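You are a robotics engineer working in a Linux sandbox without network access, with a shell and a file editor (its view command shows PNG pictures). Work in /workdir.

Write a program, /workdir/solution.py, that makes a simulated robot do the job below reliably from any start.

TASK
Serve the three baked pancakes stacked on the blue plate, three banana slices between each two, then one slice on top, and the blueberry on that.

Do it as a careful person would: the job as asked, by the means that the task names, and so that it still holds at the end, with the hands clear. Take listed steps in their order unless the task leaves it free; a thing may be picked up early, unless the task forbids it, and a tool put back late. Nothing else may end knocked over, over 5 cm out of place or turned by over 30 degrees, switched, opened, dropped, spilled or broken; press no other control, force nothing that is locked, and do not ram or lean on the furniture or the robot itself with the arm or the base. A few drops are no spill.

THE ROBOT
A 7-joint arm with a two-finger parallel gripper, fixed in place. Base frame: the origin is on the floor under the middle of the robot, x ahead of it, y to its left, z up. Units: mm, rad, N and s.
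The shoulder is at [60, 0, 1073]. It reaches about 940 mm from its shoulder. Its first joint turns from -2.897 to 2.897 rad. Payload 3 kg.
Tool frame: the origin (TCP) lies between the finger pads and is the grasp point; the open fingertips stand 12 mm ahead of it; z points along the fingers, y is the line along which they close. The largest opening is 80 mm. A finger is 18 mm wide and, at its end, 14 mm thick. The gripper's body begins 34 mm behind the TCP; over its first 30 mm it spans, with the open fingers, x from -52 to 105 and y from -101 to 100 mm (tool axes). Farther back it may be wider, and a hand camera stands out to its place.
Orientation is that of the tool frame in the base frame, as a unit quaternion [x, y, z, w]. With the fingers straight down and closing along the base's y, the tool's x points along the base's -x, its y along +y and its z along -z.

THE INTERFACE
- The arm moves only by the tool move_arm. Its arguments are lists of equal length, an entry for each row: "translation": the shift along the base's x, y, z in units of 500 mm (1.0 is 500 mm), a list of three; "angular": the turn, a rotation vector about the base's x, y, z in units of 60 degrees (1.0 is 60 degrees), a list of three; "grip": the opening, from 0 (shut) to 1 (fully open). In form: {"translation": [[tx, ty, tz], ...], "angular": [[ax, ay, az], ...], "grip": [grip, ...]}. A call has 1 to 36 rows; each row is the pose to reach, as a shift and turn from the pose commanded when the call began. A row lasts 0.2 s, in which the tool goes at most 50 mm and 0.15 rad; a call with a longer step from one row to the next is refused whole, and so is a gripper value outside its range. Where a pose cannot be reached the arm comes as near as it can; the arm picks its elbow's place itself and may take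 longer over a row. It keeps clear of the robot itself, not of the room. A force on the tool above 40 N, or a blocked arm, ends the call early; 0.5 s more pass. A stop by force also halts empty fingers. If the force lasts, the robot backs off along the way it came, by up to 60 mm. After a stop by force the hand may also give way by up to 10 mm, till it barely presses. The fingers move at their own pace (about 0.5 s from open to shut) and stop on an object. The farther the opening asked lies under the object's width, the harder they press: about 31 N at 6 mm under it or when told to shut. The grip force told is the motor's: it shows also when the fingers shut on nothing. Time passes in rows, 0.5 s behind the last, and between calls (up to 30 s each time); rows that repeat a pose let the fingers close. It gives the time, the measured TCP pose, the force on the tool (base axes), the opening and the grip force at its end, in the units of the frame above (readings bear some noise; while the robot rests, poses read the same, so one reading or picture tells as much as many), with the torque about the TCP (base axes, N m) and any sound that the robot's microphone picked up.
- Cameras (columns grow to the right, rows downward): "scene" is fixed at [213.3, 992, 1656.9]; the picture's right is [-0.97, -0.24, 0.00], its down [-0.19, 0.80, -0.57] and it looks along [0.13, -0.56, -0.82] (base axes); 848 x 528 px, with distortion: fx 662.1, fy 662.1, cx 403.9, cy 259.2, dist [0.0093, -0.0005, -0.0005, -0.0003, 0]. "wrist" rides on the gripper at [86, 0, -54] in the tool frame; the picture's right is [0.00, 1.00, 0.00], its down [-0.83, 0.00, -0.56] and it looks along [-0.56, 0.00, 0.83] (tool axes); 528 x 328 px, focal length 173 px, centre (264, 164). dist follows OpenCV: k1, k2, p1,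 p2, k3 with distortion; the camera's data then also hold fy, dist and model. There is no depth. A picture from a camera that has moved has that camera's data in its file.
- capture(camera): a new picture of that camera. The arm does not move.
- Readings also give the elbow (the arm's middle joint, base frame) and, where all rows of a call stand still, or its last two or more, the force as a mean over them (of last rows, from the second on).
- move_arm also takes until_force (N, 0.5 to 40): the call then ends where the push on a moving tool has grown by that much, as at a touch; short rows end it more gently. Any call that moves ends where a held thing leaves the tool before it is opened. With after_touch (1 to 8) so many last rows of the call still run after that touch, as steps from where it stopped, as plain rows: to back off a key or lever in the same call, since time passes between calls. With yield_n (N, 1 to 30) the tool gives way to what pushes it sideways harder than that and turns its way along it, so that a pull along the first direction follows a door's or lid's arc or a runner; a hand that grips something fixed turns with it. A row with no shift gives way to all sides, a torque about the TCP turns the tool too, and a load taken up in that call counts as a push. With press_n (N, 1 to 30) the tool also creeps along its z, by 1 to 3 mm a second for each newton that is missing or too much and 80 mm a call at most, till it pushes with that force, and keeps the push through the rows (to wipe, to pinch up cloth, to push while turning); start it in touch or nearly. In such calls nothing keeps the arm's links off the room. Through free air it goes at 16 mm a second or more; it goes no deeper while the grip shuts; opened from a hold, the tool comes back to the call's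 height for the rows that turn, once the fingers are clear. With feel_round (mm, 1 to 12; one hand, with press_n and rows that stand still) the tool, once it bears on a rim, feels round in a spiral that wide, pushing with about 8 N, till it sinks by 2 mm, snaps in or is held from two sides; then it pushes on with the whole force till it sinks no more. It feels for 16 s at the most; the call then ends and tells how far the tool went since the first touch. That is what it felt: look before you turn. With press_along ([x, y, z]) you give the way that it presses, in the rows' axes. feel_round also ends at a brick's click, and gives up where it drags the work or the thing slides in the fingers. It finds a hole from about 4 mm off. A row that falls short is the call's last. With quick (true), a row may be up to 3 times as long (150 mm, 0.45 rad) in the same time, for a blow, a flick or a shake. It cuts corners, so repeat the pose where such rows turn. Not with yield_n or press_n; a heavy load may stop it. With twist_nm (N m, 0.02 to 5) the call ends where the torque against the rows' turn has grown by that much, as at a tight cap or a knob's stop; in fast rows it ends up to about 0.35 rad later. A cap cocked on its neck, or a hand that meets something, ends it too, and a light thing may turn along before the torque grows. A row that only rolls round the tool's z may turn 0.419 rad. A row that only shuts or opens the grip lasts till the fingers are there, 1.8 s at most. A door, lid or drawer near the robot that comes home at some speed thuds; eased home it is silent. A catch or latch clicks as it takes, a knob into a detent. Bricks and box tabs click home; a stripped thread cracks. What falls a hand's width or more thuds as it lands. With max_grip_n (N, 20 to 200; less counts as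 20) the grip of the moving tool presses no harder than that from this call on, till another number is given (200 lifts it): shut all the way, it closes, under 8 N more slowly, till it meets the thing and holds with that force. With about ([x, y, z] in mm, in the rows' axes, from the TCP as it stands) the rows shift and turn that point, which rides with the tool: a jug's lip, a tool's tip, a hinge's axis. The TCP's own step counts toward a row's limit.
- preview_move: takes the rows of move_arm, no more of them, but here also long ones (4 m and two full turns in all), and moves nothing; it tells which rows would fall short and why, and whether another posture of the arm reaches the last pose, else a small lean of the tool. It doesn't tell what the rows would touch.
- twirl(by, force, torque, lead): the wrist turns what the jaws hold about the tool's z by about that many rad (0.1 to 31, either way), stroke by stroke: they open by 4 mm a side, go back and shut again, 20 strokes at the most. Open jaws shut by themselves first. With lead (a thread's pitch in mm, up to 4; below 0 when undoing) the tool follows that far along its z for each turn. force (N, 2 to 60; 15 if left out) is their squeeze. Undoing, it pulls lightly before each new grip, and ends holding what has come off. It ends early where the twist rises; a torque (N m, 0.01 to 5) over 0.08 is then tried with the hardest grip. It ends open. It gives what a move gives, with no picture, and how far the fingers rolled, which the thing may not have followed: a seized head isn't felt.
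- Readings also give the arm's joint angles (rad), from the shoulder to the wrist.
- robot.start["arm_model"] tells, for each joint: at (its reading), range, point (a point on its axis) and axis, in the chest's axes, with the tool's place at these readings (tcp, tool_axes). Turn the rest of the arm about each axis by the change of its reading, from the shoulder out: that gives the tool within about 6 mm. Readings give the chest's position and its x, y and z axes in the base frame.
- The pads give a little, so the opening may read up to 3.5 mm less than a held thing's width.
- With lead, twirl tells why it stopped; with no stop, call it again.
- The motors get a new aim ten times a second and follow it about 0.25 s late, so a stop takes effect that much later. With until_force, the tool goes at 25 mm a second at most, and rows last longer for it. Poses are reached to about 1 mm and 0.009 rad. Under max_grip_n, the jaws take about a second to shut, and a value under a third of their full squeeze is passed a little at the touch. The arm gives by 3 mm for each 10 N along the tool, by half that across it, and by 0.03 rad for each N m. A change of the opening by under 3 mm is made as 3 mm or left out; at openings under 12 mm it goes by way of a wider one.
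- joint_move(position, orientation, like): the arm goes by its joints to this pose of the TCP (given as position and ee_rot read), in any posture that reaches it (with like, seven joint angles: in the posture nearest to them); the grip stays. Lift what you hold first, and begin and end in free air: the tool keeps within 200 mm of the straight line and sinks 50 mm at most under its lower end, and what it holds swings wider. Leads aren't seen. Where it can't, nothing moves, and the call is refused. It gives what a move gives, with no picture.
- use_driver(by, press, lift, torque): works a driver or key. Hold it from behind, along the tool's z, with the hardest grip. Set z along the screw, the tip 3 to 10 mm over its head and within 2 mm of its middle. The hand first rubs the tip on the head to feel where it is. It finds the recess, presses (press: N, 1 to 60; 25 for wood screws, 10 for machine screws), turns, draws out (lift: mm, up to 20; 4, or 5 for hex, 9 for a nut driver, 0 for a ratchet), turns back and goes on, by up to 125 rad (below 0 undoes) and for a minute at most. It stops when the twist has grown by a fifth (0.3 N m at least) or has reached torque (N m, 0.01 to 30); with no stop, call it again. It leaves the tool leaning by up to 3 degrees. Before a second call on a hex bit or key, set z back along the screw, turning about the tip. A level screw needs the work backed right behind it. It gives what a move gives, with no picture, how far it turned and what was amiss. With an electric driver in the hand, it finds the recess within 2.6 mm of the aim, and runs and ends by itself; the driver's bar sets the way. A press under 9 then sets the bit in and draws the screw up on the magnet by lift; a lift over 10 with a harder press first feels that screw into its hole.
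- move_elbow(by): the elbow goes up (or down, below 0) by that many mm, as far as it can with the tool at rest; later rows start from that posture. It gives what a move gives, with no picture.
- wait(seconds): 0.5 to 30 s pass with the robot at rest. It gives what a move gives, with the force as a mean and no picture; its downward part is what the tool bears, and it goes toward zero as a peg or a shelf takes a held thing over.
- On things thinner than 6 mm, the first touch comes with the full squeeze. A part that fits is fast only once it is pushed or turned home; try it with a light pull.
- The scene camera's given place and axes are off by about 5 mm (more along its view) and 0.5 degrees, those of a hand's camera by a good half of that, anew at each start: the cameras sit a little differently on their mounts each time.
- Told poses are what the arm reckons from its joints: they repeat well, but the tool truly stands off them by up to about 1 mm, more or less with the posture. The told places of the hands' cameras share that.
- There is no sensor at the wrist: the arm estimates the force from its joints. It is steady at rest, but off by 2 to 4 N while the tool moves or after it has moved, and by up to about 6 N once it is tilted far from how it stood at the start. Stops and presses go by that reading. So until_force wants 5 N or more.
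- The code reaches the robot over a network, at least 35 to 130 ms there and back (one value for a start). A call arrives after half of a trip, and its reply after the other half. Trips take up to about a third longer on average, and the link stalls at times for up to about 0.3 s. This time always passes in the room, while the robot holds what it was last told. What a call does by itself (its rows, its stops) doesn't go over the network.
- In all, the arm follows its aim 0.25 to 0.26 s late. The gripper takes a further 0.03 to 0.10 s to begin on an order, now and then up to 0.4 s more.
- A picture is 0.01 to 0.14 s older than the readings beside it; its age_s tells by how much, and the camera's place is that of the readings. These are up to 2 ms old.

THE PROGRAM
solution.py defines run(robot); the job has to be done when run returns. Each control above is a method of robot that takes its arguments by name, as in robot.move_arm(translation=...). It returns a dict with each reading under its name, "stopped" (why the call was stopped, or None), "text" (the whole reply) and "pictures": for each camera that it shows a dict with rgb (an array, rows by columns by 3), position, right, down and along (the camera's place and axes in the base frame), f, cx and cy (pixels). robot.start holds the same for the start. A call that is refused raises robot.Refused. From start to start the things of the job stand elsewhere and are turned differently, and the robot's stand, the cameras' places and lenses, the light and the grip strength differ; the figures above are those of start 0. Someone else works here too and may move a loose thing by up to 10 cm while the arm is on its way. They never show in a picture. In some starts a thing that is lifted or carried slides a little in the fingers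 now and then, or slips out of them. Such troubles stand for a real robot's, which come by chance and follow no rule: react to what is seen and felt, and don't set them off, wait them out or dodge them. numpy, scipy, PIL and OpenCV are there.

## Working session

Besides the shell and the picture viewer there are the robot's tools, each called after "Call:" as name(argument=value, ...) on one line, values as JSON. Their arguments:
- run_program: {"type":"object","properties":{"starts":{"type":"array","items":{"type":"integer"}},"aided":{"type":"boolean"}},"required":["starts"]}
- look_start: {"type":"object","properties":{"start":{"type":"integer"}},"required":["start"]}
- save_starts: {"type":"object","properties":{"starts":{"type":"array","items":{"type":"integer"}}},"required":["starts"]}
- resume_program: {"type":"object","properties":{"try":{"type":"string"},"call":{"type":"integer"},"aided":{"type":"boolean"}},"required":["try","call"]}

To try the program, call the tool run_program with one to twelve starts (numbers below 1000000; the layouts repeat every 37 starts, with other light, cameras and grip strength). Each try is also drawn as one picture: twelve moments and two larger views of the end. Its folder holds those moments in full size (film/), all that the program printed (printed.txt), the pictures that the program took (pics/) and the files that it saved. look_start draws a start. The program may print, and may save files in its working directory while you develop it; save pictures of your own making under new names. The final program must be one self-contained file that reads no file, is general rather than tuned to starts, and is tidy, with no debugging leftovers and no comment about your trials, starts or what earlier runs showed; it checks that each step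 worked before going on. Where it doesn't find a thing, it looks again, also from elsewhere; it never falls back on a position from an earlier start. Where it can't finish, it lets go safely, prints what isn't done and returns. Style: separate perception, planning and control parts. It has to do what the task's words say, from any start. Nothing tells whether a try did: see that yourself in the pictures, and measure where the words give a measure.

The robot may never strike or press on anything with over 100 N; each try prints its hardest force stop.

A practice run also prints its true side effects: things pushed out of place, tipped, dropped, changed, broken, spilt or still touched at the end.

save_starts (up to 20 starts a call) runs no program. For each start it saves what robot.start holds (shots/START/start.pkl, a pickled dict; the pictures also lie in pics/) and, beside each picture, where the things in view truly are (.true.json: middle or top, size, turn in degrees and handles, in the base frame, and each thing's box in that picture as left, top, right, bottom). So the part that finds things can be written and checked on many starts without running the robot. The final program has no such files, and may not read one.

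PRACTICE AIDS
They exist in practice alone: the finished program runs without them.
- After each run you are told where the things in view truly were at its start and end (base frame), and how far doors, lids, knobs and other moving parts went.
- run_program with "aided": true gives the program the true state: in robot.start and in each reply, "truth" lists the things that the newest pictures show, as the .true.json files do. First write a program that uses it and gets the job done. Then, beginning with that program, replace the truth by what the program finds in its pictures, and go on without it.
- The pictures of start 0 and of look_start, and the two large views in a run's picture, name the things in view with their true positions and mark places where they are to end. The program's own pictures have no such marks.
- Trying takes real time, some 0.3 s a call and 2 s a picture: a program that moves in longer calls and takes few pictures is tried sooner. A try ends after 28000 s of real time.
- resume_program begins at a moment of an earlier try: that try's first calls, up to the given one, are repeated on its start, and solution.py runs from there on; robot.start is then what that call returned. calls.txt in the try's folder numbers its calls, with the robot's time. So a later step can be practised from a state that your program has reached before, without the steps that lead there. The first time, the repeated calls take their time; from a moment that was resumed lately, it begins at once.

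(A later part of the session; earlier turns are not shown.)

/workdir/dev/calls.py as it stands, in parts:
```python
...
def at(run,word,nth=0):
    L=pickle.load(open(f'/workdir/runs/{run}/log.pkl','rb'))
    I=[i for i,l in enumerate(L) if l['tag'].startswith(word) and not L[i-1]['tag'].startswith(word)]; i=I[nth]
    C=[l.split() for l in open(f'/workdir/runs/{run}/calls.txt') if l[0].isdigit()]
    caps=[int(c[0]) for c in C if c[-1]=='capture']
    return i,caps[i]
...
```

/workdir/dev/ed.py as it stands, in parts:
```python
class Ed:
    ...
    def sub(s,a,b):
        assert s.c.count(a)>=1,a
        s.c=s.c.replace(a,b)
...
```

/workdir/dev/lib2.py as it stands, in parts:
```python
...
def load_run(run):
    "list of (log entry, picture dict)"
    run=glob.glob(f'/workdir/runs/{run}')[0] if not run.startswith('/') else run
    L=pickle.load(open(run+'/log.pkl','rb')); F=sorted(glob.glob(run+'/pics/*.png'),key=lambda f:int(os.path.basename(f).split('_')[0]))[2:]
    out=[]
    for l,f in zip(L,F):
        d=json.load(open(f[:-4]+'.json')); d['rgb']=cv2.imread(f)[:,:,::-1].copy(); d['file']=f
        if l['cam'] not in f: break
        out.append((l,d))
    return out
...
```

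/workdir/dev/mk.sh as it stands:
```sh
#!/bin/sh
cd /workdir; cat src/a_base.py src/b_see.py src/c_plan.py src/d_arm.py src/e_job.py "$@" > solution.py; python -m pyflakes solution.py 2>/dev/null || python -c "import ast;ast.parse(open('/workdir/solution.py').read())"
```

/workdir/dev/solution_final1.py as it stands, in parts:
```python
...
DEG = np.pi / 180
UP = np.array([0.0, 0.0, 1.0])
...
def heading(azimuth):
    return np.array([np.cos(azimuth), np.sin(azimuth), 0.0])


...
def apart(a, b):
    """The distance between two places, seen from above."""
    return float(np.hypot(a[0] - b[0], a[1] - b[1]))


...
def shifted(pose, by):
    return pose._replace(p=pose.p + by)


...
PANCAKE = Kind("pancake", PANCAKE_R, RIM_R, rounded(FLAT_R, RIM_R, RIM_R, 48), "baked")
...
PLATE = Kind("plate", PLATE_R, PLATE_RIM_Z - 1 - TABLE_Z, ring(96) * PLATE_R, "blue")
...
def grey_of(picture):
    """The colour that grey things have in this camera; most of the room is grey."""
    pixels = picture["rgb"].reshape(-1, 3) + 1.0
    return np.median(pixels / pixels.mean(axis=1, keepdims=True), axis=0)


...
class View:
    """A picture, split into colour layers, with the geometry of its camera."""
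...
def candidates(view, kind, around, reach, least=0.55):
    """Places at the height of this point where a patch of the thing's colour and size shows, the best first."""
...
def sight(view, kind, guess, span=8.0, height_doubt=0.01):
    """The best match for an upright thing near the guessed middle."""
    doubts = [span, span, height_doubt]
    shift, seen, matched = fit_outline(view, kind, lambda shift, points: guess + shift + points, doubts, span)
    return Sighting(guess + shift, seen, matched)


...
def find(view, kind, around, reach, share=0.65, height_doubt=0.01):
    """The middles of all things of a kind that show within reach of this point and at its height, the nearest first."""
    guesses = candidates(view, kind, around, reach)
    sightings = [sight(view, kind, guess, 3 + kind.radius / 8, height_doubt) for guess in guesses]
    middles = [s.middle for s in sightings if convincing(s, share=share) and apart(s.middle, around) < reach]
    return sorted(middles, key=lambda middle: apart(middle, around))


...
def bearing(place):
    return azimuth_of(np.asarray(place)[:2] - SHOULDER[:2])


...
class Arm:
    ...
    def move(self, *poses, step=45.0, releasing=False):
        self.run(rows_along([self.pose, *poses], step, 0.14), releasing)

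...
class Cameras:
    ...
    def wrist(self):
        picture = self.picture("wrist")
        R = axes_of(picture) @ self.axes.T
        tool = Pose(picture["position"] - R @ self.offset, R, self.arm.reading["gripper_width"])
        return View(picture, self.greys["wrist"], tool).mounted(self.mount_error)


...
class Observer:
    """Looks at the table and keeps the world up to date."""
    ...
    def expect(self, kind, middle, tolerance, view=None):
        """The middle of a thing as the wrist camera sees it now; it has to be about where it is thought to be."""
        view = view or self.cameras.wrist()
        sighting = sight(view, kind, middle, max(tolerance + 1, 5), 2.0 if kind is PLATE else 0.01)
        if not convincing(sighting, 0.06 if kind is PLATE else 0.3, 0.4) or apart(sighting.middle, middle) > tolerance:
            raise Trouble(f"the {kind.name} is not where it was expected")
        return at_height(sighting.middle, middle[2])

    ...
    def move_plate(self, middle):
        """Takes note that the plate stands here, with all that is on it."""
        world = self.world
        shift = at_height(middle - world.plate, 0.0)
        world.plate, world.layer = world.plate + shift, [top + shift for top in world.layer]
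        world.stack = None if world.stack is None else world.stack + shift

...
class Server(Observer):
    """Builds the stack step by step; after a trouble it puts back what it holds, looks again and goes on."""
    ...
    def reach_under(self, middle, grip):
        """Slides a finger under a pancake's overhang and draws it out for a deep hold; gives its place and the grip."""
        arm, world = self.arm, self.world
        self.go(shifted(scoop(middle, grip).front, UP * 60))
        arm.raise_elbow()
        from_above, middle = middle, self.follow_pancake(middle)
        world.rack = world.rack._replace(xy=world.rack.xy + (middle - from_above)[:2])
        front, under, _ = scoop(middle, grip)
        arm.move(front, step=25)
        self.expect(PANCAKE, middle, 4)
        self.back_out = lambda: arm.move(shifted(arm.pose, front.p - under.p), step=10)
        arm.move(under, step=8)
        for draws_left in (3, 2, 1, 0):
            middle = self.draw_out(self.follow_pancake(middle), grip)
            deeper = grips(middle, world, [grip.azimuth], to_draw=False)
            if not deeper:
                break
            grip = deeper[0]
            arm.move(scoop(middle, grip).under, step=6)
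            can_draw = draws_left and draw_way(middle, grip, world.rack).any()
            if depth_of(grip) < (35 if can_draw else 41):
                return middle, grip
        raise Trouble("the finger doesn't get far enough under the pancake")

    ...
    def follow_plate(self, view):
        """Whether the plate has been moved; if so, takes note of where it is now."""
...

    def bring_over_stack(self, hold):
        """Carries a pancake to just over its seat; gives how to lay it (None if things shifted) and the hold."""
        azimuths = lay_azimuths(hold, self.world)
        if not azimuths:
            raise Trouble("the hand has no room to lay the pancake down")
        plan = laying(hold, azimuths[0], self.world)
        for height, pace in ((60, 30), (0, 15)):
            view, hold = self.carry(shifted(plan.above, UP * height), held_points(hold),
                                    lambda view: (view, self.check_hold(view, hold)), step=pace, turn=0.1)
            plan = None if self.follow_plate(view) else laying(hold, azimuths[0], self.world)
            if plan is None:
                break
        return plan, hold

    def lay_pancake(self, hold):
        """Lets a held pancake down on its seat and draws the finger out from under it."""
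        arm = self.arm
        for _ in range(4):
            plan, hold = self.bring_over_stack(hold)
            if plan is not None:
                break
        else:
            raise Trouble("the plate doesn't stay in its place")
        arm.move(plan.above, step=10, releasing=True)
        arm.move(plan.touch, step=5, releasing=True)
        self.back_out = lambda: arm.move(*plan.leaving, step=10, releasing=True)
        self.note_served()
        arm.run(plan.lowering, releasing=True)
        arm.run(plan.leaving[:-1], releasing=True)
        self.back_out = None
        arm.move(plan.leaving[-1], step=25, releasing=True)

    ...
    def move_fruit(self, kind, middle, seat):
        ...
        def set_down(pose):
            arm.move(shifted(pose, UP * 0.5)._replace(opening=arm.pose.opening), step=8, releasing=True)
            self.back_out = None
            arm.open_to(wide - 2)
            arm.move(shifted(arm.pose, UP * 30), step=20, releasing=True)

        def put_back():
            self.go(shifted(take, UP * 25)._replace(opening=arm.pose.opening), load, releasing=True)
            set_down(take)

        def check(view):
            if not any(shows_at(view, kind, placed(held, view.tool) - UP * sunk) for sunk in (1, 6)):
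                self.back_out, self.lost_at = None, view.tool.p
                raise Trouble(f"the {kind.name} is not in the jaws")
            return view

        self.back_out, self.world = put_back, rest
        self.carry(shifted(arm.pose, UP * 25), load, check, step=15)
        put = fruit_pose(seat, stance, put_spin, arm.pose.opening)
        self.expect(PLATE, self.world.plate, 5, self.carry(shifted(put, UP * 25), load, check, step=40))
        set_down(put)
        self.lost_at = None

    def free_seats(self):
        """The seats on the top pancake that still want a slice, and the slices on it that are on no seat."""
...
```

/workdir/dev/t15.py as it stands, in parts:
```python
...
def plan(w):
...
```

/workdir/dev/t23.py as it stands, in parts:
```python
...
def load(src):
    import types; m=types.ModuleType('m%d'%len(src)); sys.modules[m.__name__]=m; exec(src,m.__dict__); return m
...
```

Call:
run_program(starts=[27,28,29,30,31,32,33,34,35,36], aided=false)

```text
start 27: the program ran to its end; ended at 375 s after 277 calls; force stops 0; side effects: none; picture: runs/053_start27/film.png
truly, at the start (base frame, mm): baked pancake middle [107.0, 660.0, 821.0], turned -39.0 degrees; baked pancake middle [190.0, 591.0, 821.0], turned 31.0 degrees; baked pancake middle [275.0, 682.0, 821.0], turned 101.0 degrees; banana slice middle [515.0, 251.0, 779.0], turned -39.0 degrees; banana slice middle [567.0, 210.0, 779.0], turned -8.0 degrees; banana slice middle [618.0, 169.0, 779.0], turned 23.0 degrees; banana slice middle [559.0, 306.0, 779.0], turned 54.0 degrees; banana slice middle [610.0, 264.0, 779.0], turned 85.0 degrees; banana slice middle [662.0, 223.0, 779.0], turned 116.0 degrees; banana slice middle [679.0, 297.0, 779.0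], turned 147.0 degrees; blueberry middle [626.0, 339.0, 778.0], turned -39.0 degrees; blue plate middle [450.0, 487.0, 770.0], turned -39.0 degrees; fruit board middle [610.0, 264.0, 766.0], turned -39.0 degrees
truly, at the end (base frame, mm): baked pancake middle [449.0, 490.0, 826.0], turned -110.0 degrees; baked pancake middle [448.0, 490.0, 799.0], turned -62.0 degrees; baked pancake middle [447.0, 489.0, 772.0], turned 106.0 degrees; banana slice middle [464.0, 517.0, 786.0], turned 44.0 degrees; banana slice middle [450.0, 523.0, 813.0], turned 98.0 degrees; banana slice middle [450.0, 490.0, 840.0], turned 163.0 degrees; blueberry middle [450.0, 491.0, 854.0], turned -18.0 degrees; blue plate middle [450.0, 487.0, 770.0], turned -39.0 degrees; pancake rack middle [195.0, 683.0, 787.0], turned -39.0 degrees; fruit board middle [610.0, 265.0, 766.0], turned -39.0 degrees
Done: three pancakes, three slices between each two, and a slice and the berry on top.

start 28: the program ran to its end; ended at 373 s after 277 calls; force stops 0; side effects: none; picture: runs/053_start28/film.png
truly, at the start (base frame, mm): baked pancake middle [63.0, 691.0, 821.0], turned -19.0 degrees; baked pancake middle [165.0, 655.0, 821.0], turned 51.0 degrees; baked pancake middle [214.0, 770.0, 821.0], turned 121.0 degrees; banana slice middle [492.0, 396.0, 779.0], turned -40.0 degrees; banana slice middle [542.0, 354.0, 779.0], turned -9.0 degrees; banana slice middle [593.0, 311.0, 779.0], turned 22.0 degrees; banana slice middle [537.0, 450.0, 779.0], turned 53.0 degrees; banana slice middle [587.0, 407.0, 779.0], turned 84.0 degrees; banana slice middle [638.0, 365.0, 779.0], turned 115.0 degrees; banana slice middle [656.0, 438.0, 779.0], turned 146.0 degrees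; blueberry middle [604.0, 482.0, 778.0], turned -40.0 degrees; blue plate middle [354.0, 561.0, 770.0], turned -57.0 degrees; fruit board middle [587.0, 407.0, 766.0], turned -40.0 degrees
truly, at the end (base frame, mm): baked pancake middle [353.0, 558.0, 772.0], turned -79.0 degrees; baked pancake middle [352.0, 559.0, 799.0], turned 18.0 degrees; baked pancake middle [352.0, 557.0, 826.0], turned 114.0 degrees; banana slice middle [352.0, 557.0, 840.0], turned 54.0 degrees; banana slice middle [386.0, 559.0, 786.0], turned 69.0 degrees; banana slice middle [381.0, 573.0, 813.0], turned 143.0 degrees; blueberry middle [353.0, 558.0, 854.0], turned -19.0 degrees; blue plate middle [354.0, 561.0, 770.0], turned -57.0 degrees; pancake rack middle [139.0, 743.0, 787.0], turned -19.0 degrees; fruit board middle [587.0, 407.0, 766.0], turned -40.0 degrees
Done: three pancakes, three slices between each two, and a slice and the berry on top.

start 29: the program ran to its end; ended at 374 s after 279 calls; force stops 0; side effects: none; picture: runs/053_start29/film.png
truly, at the start (base frame, mm): baked pancake middle [146.0, 825.0, 821.0], turned -41.0 degrees; baked pancake middle [227.0, 754.0, 821.0], turned 29.0 degrees; baked pancake middle [314.0, 843.0, 821.0], turned 99.0 degrees; banana slice middle [427.0, 309.0, 779.0], turned -22.0 degrees; banana slice middle [488.0, 284.0, 779.0], turned 9.0 degrees; banana slice middle [550.0, 259.0, 779.0], turned 40.0 degrees; banana slice middle [453.0, 374.0, 779.0], turned 71.0 degrees; banana slice middle [515.0, 349.0, 779.0], turned 102.0 degrees; banana slice middle [576.0, 324.0, 779.0], turned 133.0 degrees; banana slice middle [571.0, 400.0, 779.0], turned 164.0 degrees; blueberry middle [508.0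, 425.0, 778.0], turned -22.0 degrees; blue plate middle [428.0, 666.0, 770.0], turned -151.0 degrees; pancake rack middle [235.0, 846.0, 787.0], turned -41.0 degrees
truly, at the end (base frame, mm): baked pancake middle [428.0, 663.0, 826.0], turned -109.0 degrees; baked pancake middle [427.0, 664.0, 799.0], turned -17.0 degrees; baked pancake middle [430.0, 662.0, 772.0], turned 121.0 degrees; banana slice middle [428.0, 665.0, 840.0], turned 163.0 degrees; banana slice middle [461.0, 658.0, 786.0], turned -169.0 degrees; blueberry middle [428.0, 665.0, 854.0], turned -4.0 degrees; blue plate middle [428.0, 666.0, 770.0], turned -151.0 degrees; pancake rack middle [235.0, 846.0, 787.0], turned -41.0 degrees; fruit board middle [515.0, 349.0, 766.0], turned -22.0 degrees
Done: three pancakes, three slices between each two, and a slice and the berry on top.

start 30: the program ran to its end; ended at 374 s after 281 calls; force stops 0; side effects: none; picture: runs/053_start30/film.png
truly, at the start (base frame, mm): baked pancake middle [159.0, 672.0, 821.0], turned -51.0 degrees; baked pancake middle [227.0, 588.0, 821.0], turned 19.0 degrees; baked pancake middle [328.0, 660.0, 821.0], turned 89.0 degrees; banana slice middle [571.0, 239.0, 779.0], turned -33.0 degrees; banana slice middle [626.0, 204.0, 779.0], turned -2.0 degrees; banana slice middle [682.0, 168.0, 779.0], turned 29.0 degrees; banana slice middle [609.0, 298.0, 779.0], turned 60.0 degrees; banana slice middle [664.0, 262.0, 779.0], turned 91.0 degrees; banana slice middle [720.0, 226.0, 779.0], turned 122.0 degrees; banana slice middle [729.0, 301.0, 779.0], turned 153.0 degrees; blueberry middle [672.0, 338.0, 778.0], turned -33.0 degrees; blue plate middle [570.0, 529.0, 770.0],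 turned -136.0 degrees; fruit board middle [664.0, 262.0, 766.0], turned -33.0 degrees
truly, at the end (base frame, mm): baked pancake middle [568.0, 531.0, 826.0], turned -112.0 degrees; baked pancake middle [569.0, 531.0, 799.0], turned -43.0 degrees; baked pancake middle [568.0, 532.0, 772.0], turned 86.0 degrees; banana slice middle [599.0, 517.0, 813.0], turned 105.0 degrees; banana slice middle [568.0, 531.0, 840.0], turned 59.0 degrees; banana slice middle [595.0, 513.0, 786.0], turned 75.0 degrees; blueberry middle [569.0, 531.0, 854.0], turned -16.0 degrees; blue plate middle [570.0, 529.0, 770.0], turned -136.0 degrees; pancake rack middle [251.0, 677.0, 787.0], turned -51.0 degrees; fruit board middle [665.0, 262.0, 766.0], turned -33.0 degrees
Done: three pancakes, three slices between each two, and a slice and the berry on top.

start 31: the program ran to its end; ended at 369 s after 275 calls; force stops 0; side effects: none; picture: runs/053_start31/film.png
truly, at the start (base frame, mm): baked pancake middle [80.0, 704.0, 821.0], turned -24.0 degrees; baked pancake middle [179.0, 660.0, 821.0], turned 46.0 degrees; baked pancake middle [237.0, 769.0, 821.0], turned 116.0 degrees; banana slice middle [584.0, 439.0, 779.0], turned -67.0 degrees; banana slice middle [609.0, 378.0, 779.0], turned -36.0 degrees; banana slice middle [635.0, 318.0, 779.0], turned -5.0 degrees; banana slice middle [648.0, 466.0, 779.0], turned 26.0 degrees; banana slice middle [674.0, 406.0, 779.0], turned 57.0 degrees; banana slice middle [700.0, 345.0, 779.0], turned 88.0 degrees; banana slice middle [749.0, 402.0, 779.0], turned 119.0 degrees; blueberry middle [723.0, 464.0, 778.0], turned -67.0 degrees; blue plate middle [371.0, 558.0, 770.0], turned -42.0 degrees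; pancake rack middle [160.0, 749.0, 787.0], turned -24.0 degrees
truly, at the end (base frame, mm): baked pancake middle [368.0, 558.0, 799.0], turned -101.0 degrees; baked pancake middle [370.0, 558.0, 772.0], turned -35.0 degrees; baked pancake middle [370.0, 556.0, 826.0], turned 106.0 degrees; banana slice middle [372.0, 591.0, 786.0], turned 48.0 degrees; banana slice middle [342.0, 579.0, 813.0], turned 88.0 degrees; banana slice middle [370.0, 558.0, 840.0], turned 120.0 degrees; blueberry middle [370.0, 559.0, 854.0], turned -70.0 degrees; blue plate middle [371.0, 558.0, 770.0], turned -42.0 degrees; pancake rack middle [160.0, 749.0, 787.0], turned -24.0 degrees
Done: three pancakes, three slices between each two, and a slice and the berry on top.

start 32: the program ran to its end; ended at 361 s after 286 calls; force stops 0; side effects: none; picture: runs/053_start32/film.png
truly, at the start (base frame, mm): baked pancake middle [65.0, 742.0, 821.0], turned -65.0 degrees; baked pancake middle [110.0, 644.0, 821.0], turned 5.0 degrees; baked pancake middle [226.0, 690.0, 821.0], turned 75.0 degrees; banana slice middle [506.0, 427.0, 779.0], turned -63.0 degrees; banana slice middle [536.0, 368.0, 779.0], turned -32.0 degrees; banana slice middle [566.0, 309.0, 779.0], turned -1.0 degrees; banana slice middle [568.0, 458.0, 779.0], turned 30.0 degrees; banana slice middle [598.0, 400.0, 779.0], turned 61.0 degrees; banana slice middle [628.0, 341.0, 779.0], turned 92.0 degrees; banana slice middle [673.0, 401.0, 779.0], turned 123.0 degrees; blueberry middle [643.0, 462.0, 778.0], turned -63.0 degrees; blue plate middle [402.0, 607.0, 770.0], turned -44.0 degrees; pancake rack middle [154.0, 724.0, 787.0], turned -65.0 degrees
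truly, at the end (base frame, mm): baked pancake middle [400.0, 607.0, 826.0], turned -114.0 degrees; baked pancake middle [402.0, 607.0, 799.0], turned -29.0 degrees; baked pancake middle [403.0, 607.0, 772.0], turned 95.0 degrees; banana slice middle [435.0, 602.0, 786.0], turned -48.0 degrees; banana slice middle [432.0, 596.0, 813.0], turned 83.0 degrees; banana slice middle [400.0, 607.0, 840.0], turned 121.0 degrees; blueberry middle [401.0, 608.0, 854.0], turned -40.0 degrees; blue plate middle [402.0, 607.0, 770.0], turned -44.0 degrees; pancake rack middle [154.0, 724.0, 787.0], turned -65.0 degrees; fruit board middle [598.0, 400.0, 766.0], turned -63.0 degrees
Done: three pancakes, three slices between each two, and a slice and the berry on top.

start 33: the program ran to its end; ended at 344 s after 275 calls; force stops 0; side effects: none; picture: runs/053_start33/film.png
truly, at the start (base frame, mm): baked pancake middle [67.0, 753.0, 821.0], turned -38.0 degrees; baked pancake middle [152.0, 687.0, 821.0], turned 32.0 degrees; baked pancake middle [234.0, 781.0, 821.0], turned 102.0 degrees; banana slice middle [420.0, 337.0, 779.0], turned -66.0 degrees; banana slice middle [447.0, 276.0, 779.0], turned -35.0 degrees; banana slice middle [474.0, 216.0, 779.0], turned -4.0 degrees; banana slice middle [484.0, 365.0, 779.0], turned 27.0 degrees; banana slice middle [511.0, 305.0, 779.0], turned 58.0 degrees; banana slice middle [538.0, 245.0, 779.0], turned 89.0 degrees; banana slice middle [587.0, 303.0, 779.0], turned 120.0 degrees; blueberry middle [559.0, 365.0, 778.0], turned -66.0 degrees; blue plate middle [316.0, 527.0, 770.0], turned -41.0 degrees; fruit board middle [511.0, 305.0, 766.0], turned -66.0 degrees
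truly, at the end (base frame, mm): baked pancake middle [318.0, 526.0, 826.0], turned -113.0 degrees; baked pancake middle [319.0, 526.0, 799.0], turned -55.0 degrees; baked pancake middle [316.0, 526.0, 772.0], turned 150.0 degrees; banana slice middle [320.0, 559.0, 813.0], turned 109.0 degrees; banana slice middle [328.0, 557.0, 786.0], turned 81.0 degrees; banana slice middle [319.0, 527.0, 840.0], turned -174.0 degrees; blueberry middle [317.0, 529.0, 854.0], turned -33.0 degrees; blue plate middle [316.0, 527.0, 770.0], turned -41.0 degrees; pancake rack middle [155.0, 779.0, 787.0], turned -38.0 degrees; fruit board middle [511.0, 305.0, 766.0], turned -66.0 degrees
Done: three pancakes, three slices between each two, and a slice and the berry on top.

start 34: the program ran to its end; ended at 386 s after 288 calls; force stops 0; side effects: none; picture: runs/053_start34/film.png
truly, at the start (base frame, mm): baked pancake middle [131.0, 740.0, 821.0], turned -54.0 degrees; baked pancake middle [194.0, 652.0, 821.0], turned 16.0 degrees; baked pancake middle [299.0, 719.0, 821.0], turned 86.0 degrees; banana slice middle [525.0, 299.0, 779.0], turned -57.0 degrees; banana slice middle [561.0, 243.0, 779.0], turned -26.0 degrees; banana slice middle [597.0, 187.0, 779.0], turned 5.0 degrees; banana slice middle [584.0, 336.0, 779.0], turned 36.0 degrees; banana slice middle [620.0, 281.0, 779.0], turned 67.0 degrees; banana slice middle [656.0, 225.0, 779.0], turned 98.0 degrees; banana slice middle [695.0, 290.0, 779.0], turned 129.0 degrees; blueberry middle [658.0, 347.0, 778.0], turned -57.0 degrees; blue plate middle [428.0, 501.0, 770.0], turned -69.0 degrees; pancake rack middle [222.0, 739.0, 787.0], turned -54.0 degrees
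truly, at the end (base frame, mm): baked pancake middle [395.0, 540.0, 826.0], turned -119.0 degrees; baked pancake middle [396.0, 541.0, 799.0], turned -48.0 degrees; baked pancake middle [394.0, 543.0, 772.0], turned 104.0 degrees; banana slice middle [421.0, 526.0, 786.0], turned 11.0 degrees; banana slice middle [425.0, 522.0, 813.0], turned 95.0 degrees; banana slice middle [394.0, 539.0, 840.0], turned 135.0 degrees; blueberry middle [394.0, 538.0, 854.0], turned -30.0 degrees; blue plate middle [385.0, 552.0, 770.0], turned -68.0 degrees; pancake rack middle [222.0, 739.0, 787.0], turned -54.0 degrees; fruit board middle [620.0, 281.0, 766.0], turned -57.0 degrees
Done: three pancakes, three slices between each two, and a slice and the berry on top.

start 35: the program ran to its end; ended at 343 s after 276 calls; force stops 0; side effects: none; picture: runs/053_start35/film.png
truly, at the start (base frame, mm): baked pancake middle [165.0, 724.0, 821.0], turned -50.0 degrees; baked pancake middle [234.0, 641.0, 821.0], turned 20.0 degrees; baked pancake middle [335.0, 713.0, 821.0], turned 90.0 degrees; banana slice middle [561.0, 419.0, 779.0], turned -71.0 degrees; banana slice middle [582.0, 356.0, 779.0], turned -40.0 degrees; banana slice middle [603.0, 294.0, 779.0], turned -9.0 degrees; banana slice middle [628.0, 441.0, 779.0], turned 22.0 degrees; banana slice middle [649.0, 379.0, 779.0], turned 53.0 degrees; banana slice middle [670.0, 316.0, 779.0], turned 84.0 degrees; banana slice middle [724.0, 369.0, 779.0], turned 115.0 degrees; blueberry middle [702.0, 433.0, 778.0], turned -71.0 degrees; blue plate middle [433.0, 560.0, 770.0], turned -49.0 degrees; pancake rack middle [256.0, 729.0, 787.0], turned -50.0 degrees
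truly, at the end (base frame, mm): baked pancake middle [428.0, 560.0, 826.0], turned -116.0 degrees; baked pancake middle [430.0, 560.0, 799.0], turned -4.0 degrees; baked pancake middle [433.0, 559.0, 772.0], turned 103.0 degrees; banana slice middle [465.0, 563.0, 786.0], turned -57.0 degrees; banana slice middle [429.0, 591.0, 813.0], turned 20.0 degrees; banana slice middle [415.0, 587.0, 786.0], turned 43.0 degrees; banana slice middle [429.0, 561.0, 840.0], turned 142.0 degrees; blueberry middle [429.0, 561.0, 854.0], turned -49.0 degrees; blue plate middle [433.0, 560.0, 770.0], turned -49.0 degrees; pancake rack middle [256.0, 729.0, 787.0], turned -50.0 degrees; fruit board middle [649.0, 379.0, 766.0], turned -71.0 degrees
Done: three pancakes, three slices between each two, and a slice and the berry on top.

start 36: the program ran to its end; ended at 364 s after 279 calls; force stops 0; side effects: none; picture: runs/053_start36/film.png
truly, at the start (base frame, mm): baked pancake middle [91.0, 721.0, 821.0], turned -57.0 degrees; baked pancake middle [150.0, 631.0, 821.0], turned 13.0 degrees; baked pancake middle [258.0, 692.0, 821.0], turned 83.0 degrees; banana slice middle [598.0, 417.0, 779.0], turned -41.0 degrees; banana slice middle [648.0, 374.0, 779.0], turned -10.0 degrees; banana slice middle [697.0, 331.0, 779.0], turned 21.0 degrees; banana slice middle [644.0, 470.0, 779.0], turned 52.0 degrees; banana slice middle [694.0, 427.0, 779.0], turned 83.0 degrees; banana slice middle [743.0, 383.0, 779.0], turned 114.0 degrees; banana slice middle [763.0, 456.0, 779.0], turned 145.0 degrees; blueberry middle [712.0, 501.0, 778.0], turned -41.0 degrees; blue plate middle [415.0, 564.0, 770.0], turned -25.0 degrees; pancake rack middle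 [182.0, 716.0, 787.0], turned -57.0 degrees
truly, at the end (base frame, mm): baked pancake middle [413.0, 561.0, 826.0], turned -112.0 degrees; baked pancake middle [416.0, 561.0, 799.0], turned -50.0 degrees; baked pancake middle [415.0, 563.0, 772.0], turned 99.0 degrees; banana slice middle [442.0, 545.0, 786.0], turned -24.0 degrees; banana slice middle [393.0, 539.0, 813.0], turned 51.0 degrees; banana slice middle [447.0, 548.0, 813.0], turned 106.0 degrees; banana slice middle [413.0, 560.0, 840.0], turned 143.0 degrees; blueberry middle [413.0, 559.0, 854.0], turned -51.0 degrees; blue plate middle [415.0, 564.0, 770.0], turned -25.0 degrees; pancake rack middle [182.0, 716.0, 787.0], turned -57.0 degrees; fruit board middle [694.0, 427.0, 766.0], turned -41.0 degrees
Done: three pancakes, three slices between each two, and a slice and the berry on top.
```

```bash
cd /workdir; ls runs/053_start34/pics | wc -l; ls runs/053_start34/film; cat > dev/t27.py <<'E'
import cv2,json,glob,numpy as np,sys
rows=[]
for r in sorted(glob.glob('/workdir/runs/%s_start*'%sys.argv[1])):
    F=sorted(glob.glob(r+'/pics/*_wrist.png')); tops=[]
    for f in F:
        d=json.load(open(f[:-4]+'.json')); im=cv2.imread(f); c=im[60:270,160:370].astype(int)
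        blue=((c[...,0]-c[...,2])>25).mean()
        if d['along'][2]<-0.9 and blue>0.3: tops.append((f,im,d['position'][2]))
    pick=[tops[i] for i in(-8,-4,-1)] if len(tops)>=8 else tops[-3:]
    tiles=[cv2.resize(im[84:244,184:344],(128,128),interpolation=cv2.INTER_AREA) for f,im,z in pick]
    print(r[-7:],len(tops),[round(z) for f,im,z in pick])
    t=np.vstack(tiles); cv2.putText(t,r[-2:],(2,14),0,0.5,(0,255,255),1); rows.append(t)
cv2.imwrite('/workdir/dev/a.png',np.hstack(rows))
E
python dev/t27.py 053
```

```text
186
00_0s.png
01_14s.png
02_29s.png
03_61s.png
04_80s.png
05_104s.png
06_135s.png
07_171s.png
08_208s.png
09_260s.png
10_307s.png
11_386s.png
start27 11 [958, 985, 1012]
start28 13 [959, 985, 1013]
start29 11 [959, 916, 985]
start30 11 [959, 986, 986]
start31 11 [959, 986, 959]
start32 14 [958, 986, 1012]
start33 16 [986, 986, 1012]
start34 12 [958, 985, 1012]
start35 10 [959, 985, 986]
start36 12 [959, 927, 964]
```

View /workdir/runs/053_start34/film.png

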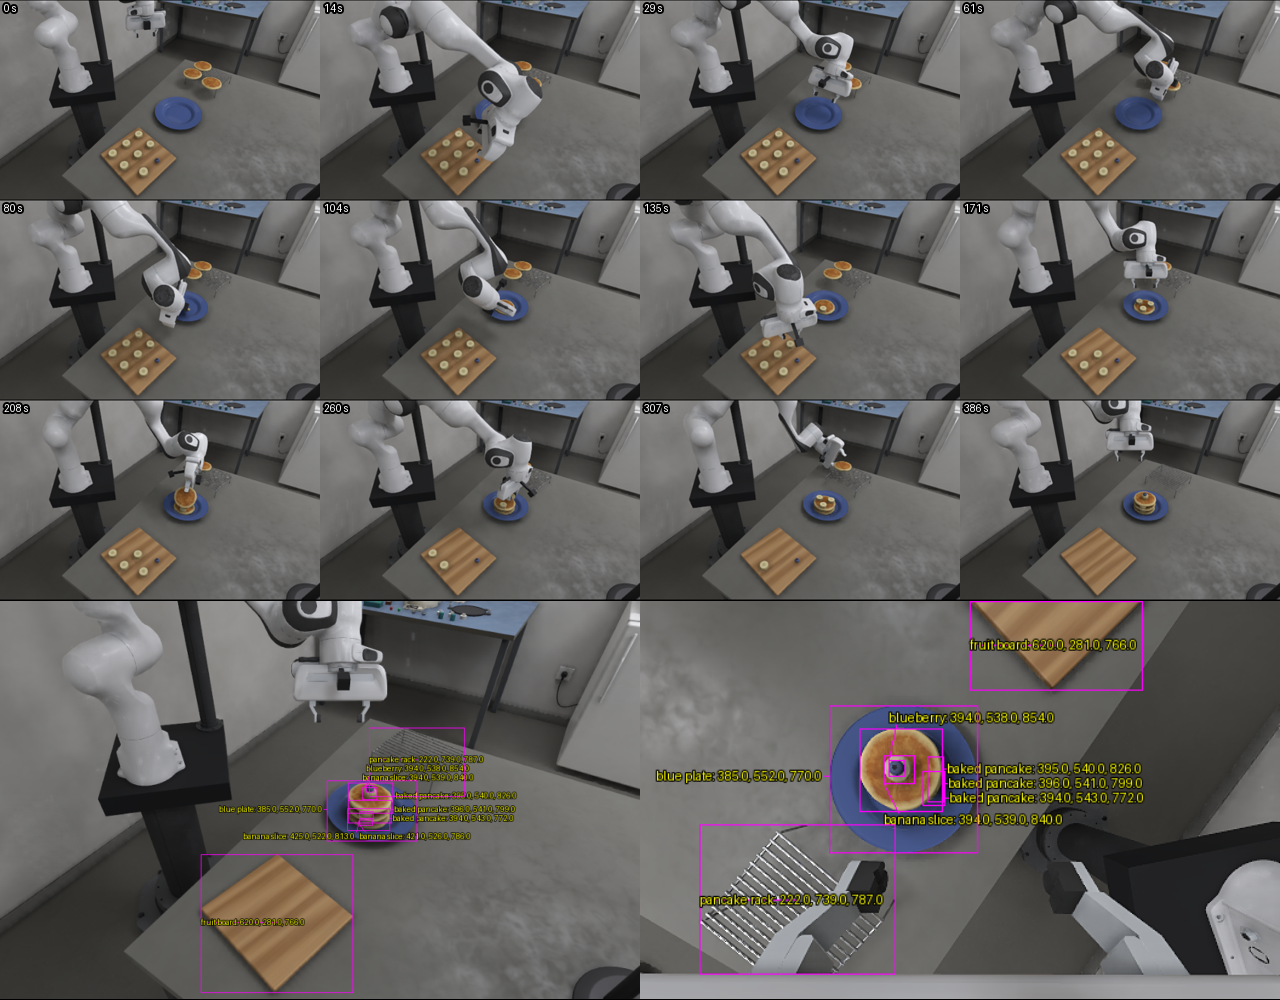

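```bash
cd /workdir && cat > dev/t28.py <<'E'
import sys; sys.path.insert(0,'dev')
from lib3 import *
import glob,re
np.set_printoptions(precision=0,suppress=True,linewidth=190)
r='/workdir/runs/053_start34'
T=[float(l.split()[1]) for l in open(r+'/calls.txt') if 'capture' in l]
F=sorted(glob.glob(r+'/pics/*.png')); F=[f for f in F if not os.path.basename(f).startswith('000')]
print(len(T),len(F)); grey=grey_of(dict(rgb=cv2.imread(r+'/pics/000_wrist.png')[:,:,::-1])); tiles=[]
for t,f in zip(T,F):
    if not(55<t<122) or 'wrist' not in f: continue
    d=json.load(open(f[:-4]+'.json')); d['rgb']=cv2.imread(f)[:,:,::-1]; v=View(d,grey)
    P=[sight(v,PLATE,g,12,1.0) for g in candidates(v,PLATE,np.array([410,525,779.]),120,0.3)[:1]]
    Q=find(v,PANCAKE,np.array([410,525,772.]),90,0.6,2.)
    print(t,os.path.basename(f),np.array(d['position']),[(p.middle[:2],round(p.matched,2)) for p in P],[q[:2] for q in Q])
    if 72<t<116:
        im=cv2.resize(d['rgb'][:,:,::-1],(316,196),interpolation=cv2.INTER_AREA); cv2.putText(im,'%.0f s'%t,(4,16),0,0.55,(0,255,255),1); tiles.append(im)
tiles=tiles[:8]; tiles+=[tiles[0]*0]*(-len(tiles)%4)
cv2.imwrite('/workdir/dev/b.png',np.vstack([np.hstack(tiles[i:i+4]) for i in range(0,len(tiles),4)]))
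E
python dev/t28.py
```

```text
91 91
55.2 048_wrist.png [293. 586. 874.] [] []
57.3 050_wrist.png [266. 616. 875.] [] []
60.6 053_wrist.png [275. 606. 875.] [] []
68.1 057_wrist.png [282. 608. 888.] [] []
70.9 060_wrist.png [281. 607. 923.] [] []
74.9 063_wrist.png [416. 402. 945.] [(array([427., 503.]), np.float64(0.91))] []
77.6 065_wrist.png [417. 401. 885.] [(array([427., 504.]), np.float64(0.54))] []
90.6 076_wrist.png [429. 500. 958.] [(array([387., 551.]), np.float64(0.81))] [array([429., 500.])]
93.5 081_wrist.png [389. 546. 959.] [(array([388., 551.]), np.float64(0.83))] [array([430., 499.])]
97.6 084_wrist.png [453. 471. 921.] [(array([391., 549.]), np.float64(0.59))] [array([433., 499.])]
107.4 092_wrist.png [430. 496. 958.] [(array([387., 554.]), np.float64(0.79))] [array([396., 545.])]
115.8 095_wrist.png [536. 221. 913.] [(array([383., 552.]), np.float64(0.27))] []
117.0 097_wrist.png [537. 221. 875.] [] []
118.3 099_wrist.png [537. 220. 853.] [] []
121.2 102_wrist.png [537. 220. 878.] [] []
```

View /workdir/dev/b.png

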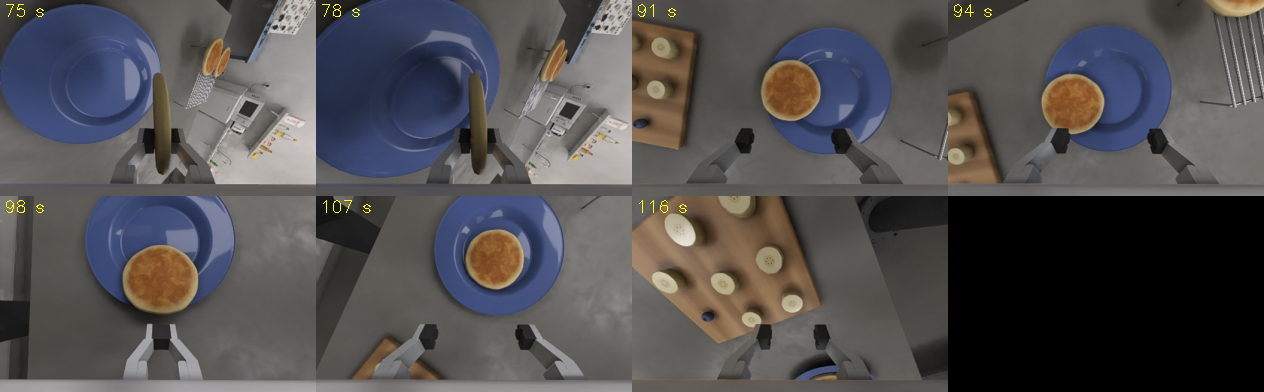

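```bash
cd /workdir && sed -n 60,76p runs/053_start34/calls.txt | tr '\n' ';'; echo; python - <<'E'
import cv2,numpy as np
r='/workdir/runs/053_start34/film/'
T=[]
for f in('03_61s','04_80s','05_104s','11_386s'):
    im=cv2.imread(r+f+'.png'); h,w=im.shape[:2]; s=w/320
    c=im[int(60*s):int(150*s),int(130*s):int(230*s)]; c=cv2.resize(c,(320,288),interpolation=cv2.INTER_CUBIC); cv2.putText(c,f[3:],(4,18),0,0.6,(0,255,255),1); T.append(c)
    b=im.astype(int); m=((b[...,0]-b[...,2])>30); m[:int(85*s)]=0; m[int(150*s):]=0; m[:,int(230*s):]=0
    ys,xs=np.nonzero(m); print(f,im.shape,'right edge',np.percentile(xs,99.9),'top',np.percentile(ys,0.1),'bottom',np.percentile(ys,99.9))
cv2.imwrite('/workdir/dev/b.png',np.hstack(T))
E
```

```text
60 86.8 s move_arm;61 87.0 s preview_move;62 89.6 s move_arm;63 90.5 s move_elbow;64 90.6 s capture;65 90.7 s preview_move;66 92.5 s move_arm;67 93.4 s move_elbow;68 93.5 s capture;69 97.6 s move_arm;70 97.6 s capture;71 99.2 s move_arm;72 102.5 s move_arm;73 104.0 s move_arm;74 104.2 s preview_move;75 106.4 s move_arm;76 107.3 s move_elbow;
03_61s (400, 640, 3) right edge 403.0 top 194.0 bottom 258.0
04_80s (400, 640, 3) right edge 415.0 top 182.0 bottom 242.0
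05_104s (400, 640, 3) right edge 416.0 top 181.0 bottom 240.0
11_386s (400, 640, 3) right edge 416.0 top 181.0 bottom 240.0
```

View /workdir/dev/b.png

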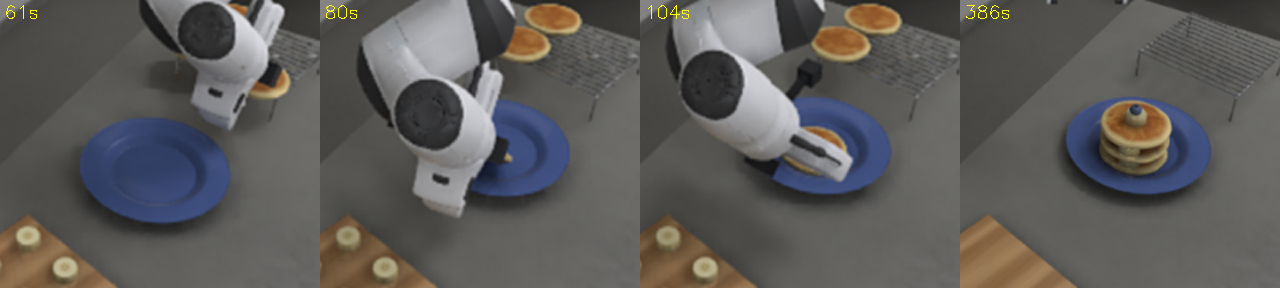

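```bash
cd /workdir && python - <<'E'
import sys; sys.path.insert(0,'dev')
from ed import Ed
with Ed('e_job.py') as e:
    e.sub('''    def bring_over_stack(self, hold):
        """Carries a pancake to just over its seat; gives how to lay it (None if things shifted) and the hold."""''','''    def touch_down(self, hold):
        """Carries a pancake on till its far rim touches; gives how to lay it (None if things shifted) and the hold."""''')
    e.sub('''            if plan is None:
                break
        return plan, hold
''','''            if plan is None:
                return None, hold
        self.arm.move(plan.above, step=10, releasing=True)
        self.arm.move(plan.touch, step=5, releasing=True)
        return None if self.follow_plate(self.cameras.wrist()) else plan, hold
''')
    e.sub('self.bring_over_stack(hold)','self.touch_down(hold)')
    e.sub('''        arm.move(plan.above, step=10, releasing=True)
        arm.move(plan.touch, step=5, releasing=True)
        self.back_out = lambda''','''        self.back_out = lambda''')
    e.sub('''            arm.move(shifted(pose, UP * 0.5)._replace(opening=arm.pose.opening), step=8, releasing=True)
            self.back_out = None
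''','''            arm.move(shifted(pose, UP * 0.5)._replace(opening=arm.pose.opening), step=8, releasing=True)

        def let_go():
            self.back_out = None
''')
    e.sub('''            set_down(take)
''','''            set_down(take)
            let_go()
''')
    e.sub('''        set_down(put)
''','''        set_down(put)
        self.expect(PLATE, self.world.plate, 5)
        let_go()
''')
E
cat > dev/fault2.py <<'E'

# dev only: logs the plate checks; in some starts the program's belief about the plate is put wrong before a set-down
import sys as _sys
_expect=Observer.expect
def _expect2(self,kind,middle,tolerance,view=None):
    if kind is PLATE:
        if _S.get('blind',0)>0:
            _S['blind']-=1; return middle
        view=view or self.cameras.wrist(); s=sight(view,kind,middle,6,2.0)
        print('%.0f'%self.arm.reading['time_s'],_sys._getframe(1).f_code.co_name,'%.0f %.2f %.2f %.1f'%(self.arm.pose.p[2],s.seen,s.matched,apart(s.middle,middle)),file=open('plate.txt','a'))
    return _expect(self,kind,middle,tolerance,view)
Observer.expect=_expect2
_FAULTS={(491,566):('lay',0,70,0),(514,493):('lay',0,95,90),(386,576):('lay',0,70,180),(456,355):('lay',0,80,270),(434,563):('lay',1,70,90),(329,527):('lay',2,70,200),(335,580):('berry',3,60,45),(421,538):('slice',1,50,120)}
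def _fault(self,what,blind):
    for xy,(w,n,d,a) in _FAULTS.items():
        if apart(xy,self.world.plate)<8 and w==what and n==self.served and not _S.get('faulted'):
            _S['faulted']=True; _S['blind']=blind; by=heading(bearing(self.world.plate)+a*DEG)*d
            self.move_plate(self.world.plate+by); print('FAULT',what,n,d,a,'at',self.arm.reading['time_s']); return by
    return 0.0
_lay=Server.lay_pancake
def _lay2(self,hold): _fault(self,'lay',2); _lay(self,hold)
Server.lay_pancake=_lay2
_mf=Server.move_fruit
def _mf2(self,kind,middle,seat): _mf(self,kind,middle,seat+_fault(self,kind.name,1))
Server.move_fruit=_mf2
E
sh dev/mk.sh dev/spy.py dev/fault2.py; sed -n '/def move_fruit/,/self.lost_at = None/p' src/e_job.py | tail -32
```

```text
    def move_fruit(self, kind, middle, seat):
        """Takes a piece of fruit and sets it down with its underside on the seat."""
        arm, rest, wide = self.arm, self.world.without(middle), FRUIT_OPENINGS[kind.name][0]
        self.lost_at = middle
        grip = fruit_grip(middle - UP * kind.height, seat, wide, rest, (-25 - self.setbacks % 3 * 75) * DEG)
        if grip is None:
            raise Trouble(f"the hand has no room at the {kind.name}")
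        stance, take_spin, put_spin = grip
        take, held = self.grip_fruit(kind, middle, stance, take_spin)
        load = held + ring(8) * kind.radius + [0, 0, kind.height]

        def set_down(pose):
            arm.move(shifted(pose, UP * 0.5)._replace(opening=arm.pose.opening), step=8, releasing=True)

        def let_go():
            self.back_out = None
            arm.open_to(wide - 2)
            arm.move(shifted(arm.pose, UP * 30), step=20, releasing=True)

        def put_back():
            self.go(shifted(take, UP * 25)._replace(opening=arm.pose.opening), load, releasing=True)
            set_down(take)
            let_go()

        def check(view):
            if not any(shows_at(view, kind, placed(held, view.tool) - UP * sunk) for sunk in (1, 6)):
                self.back_out, self.lost_at = None, view.tool.p
```

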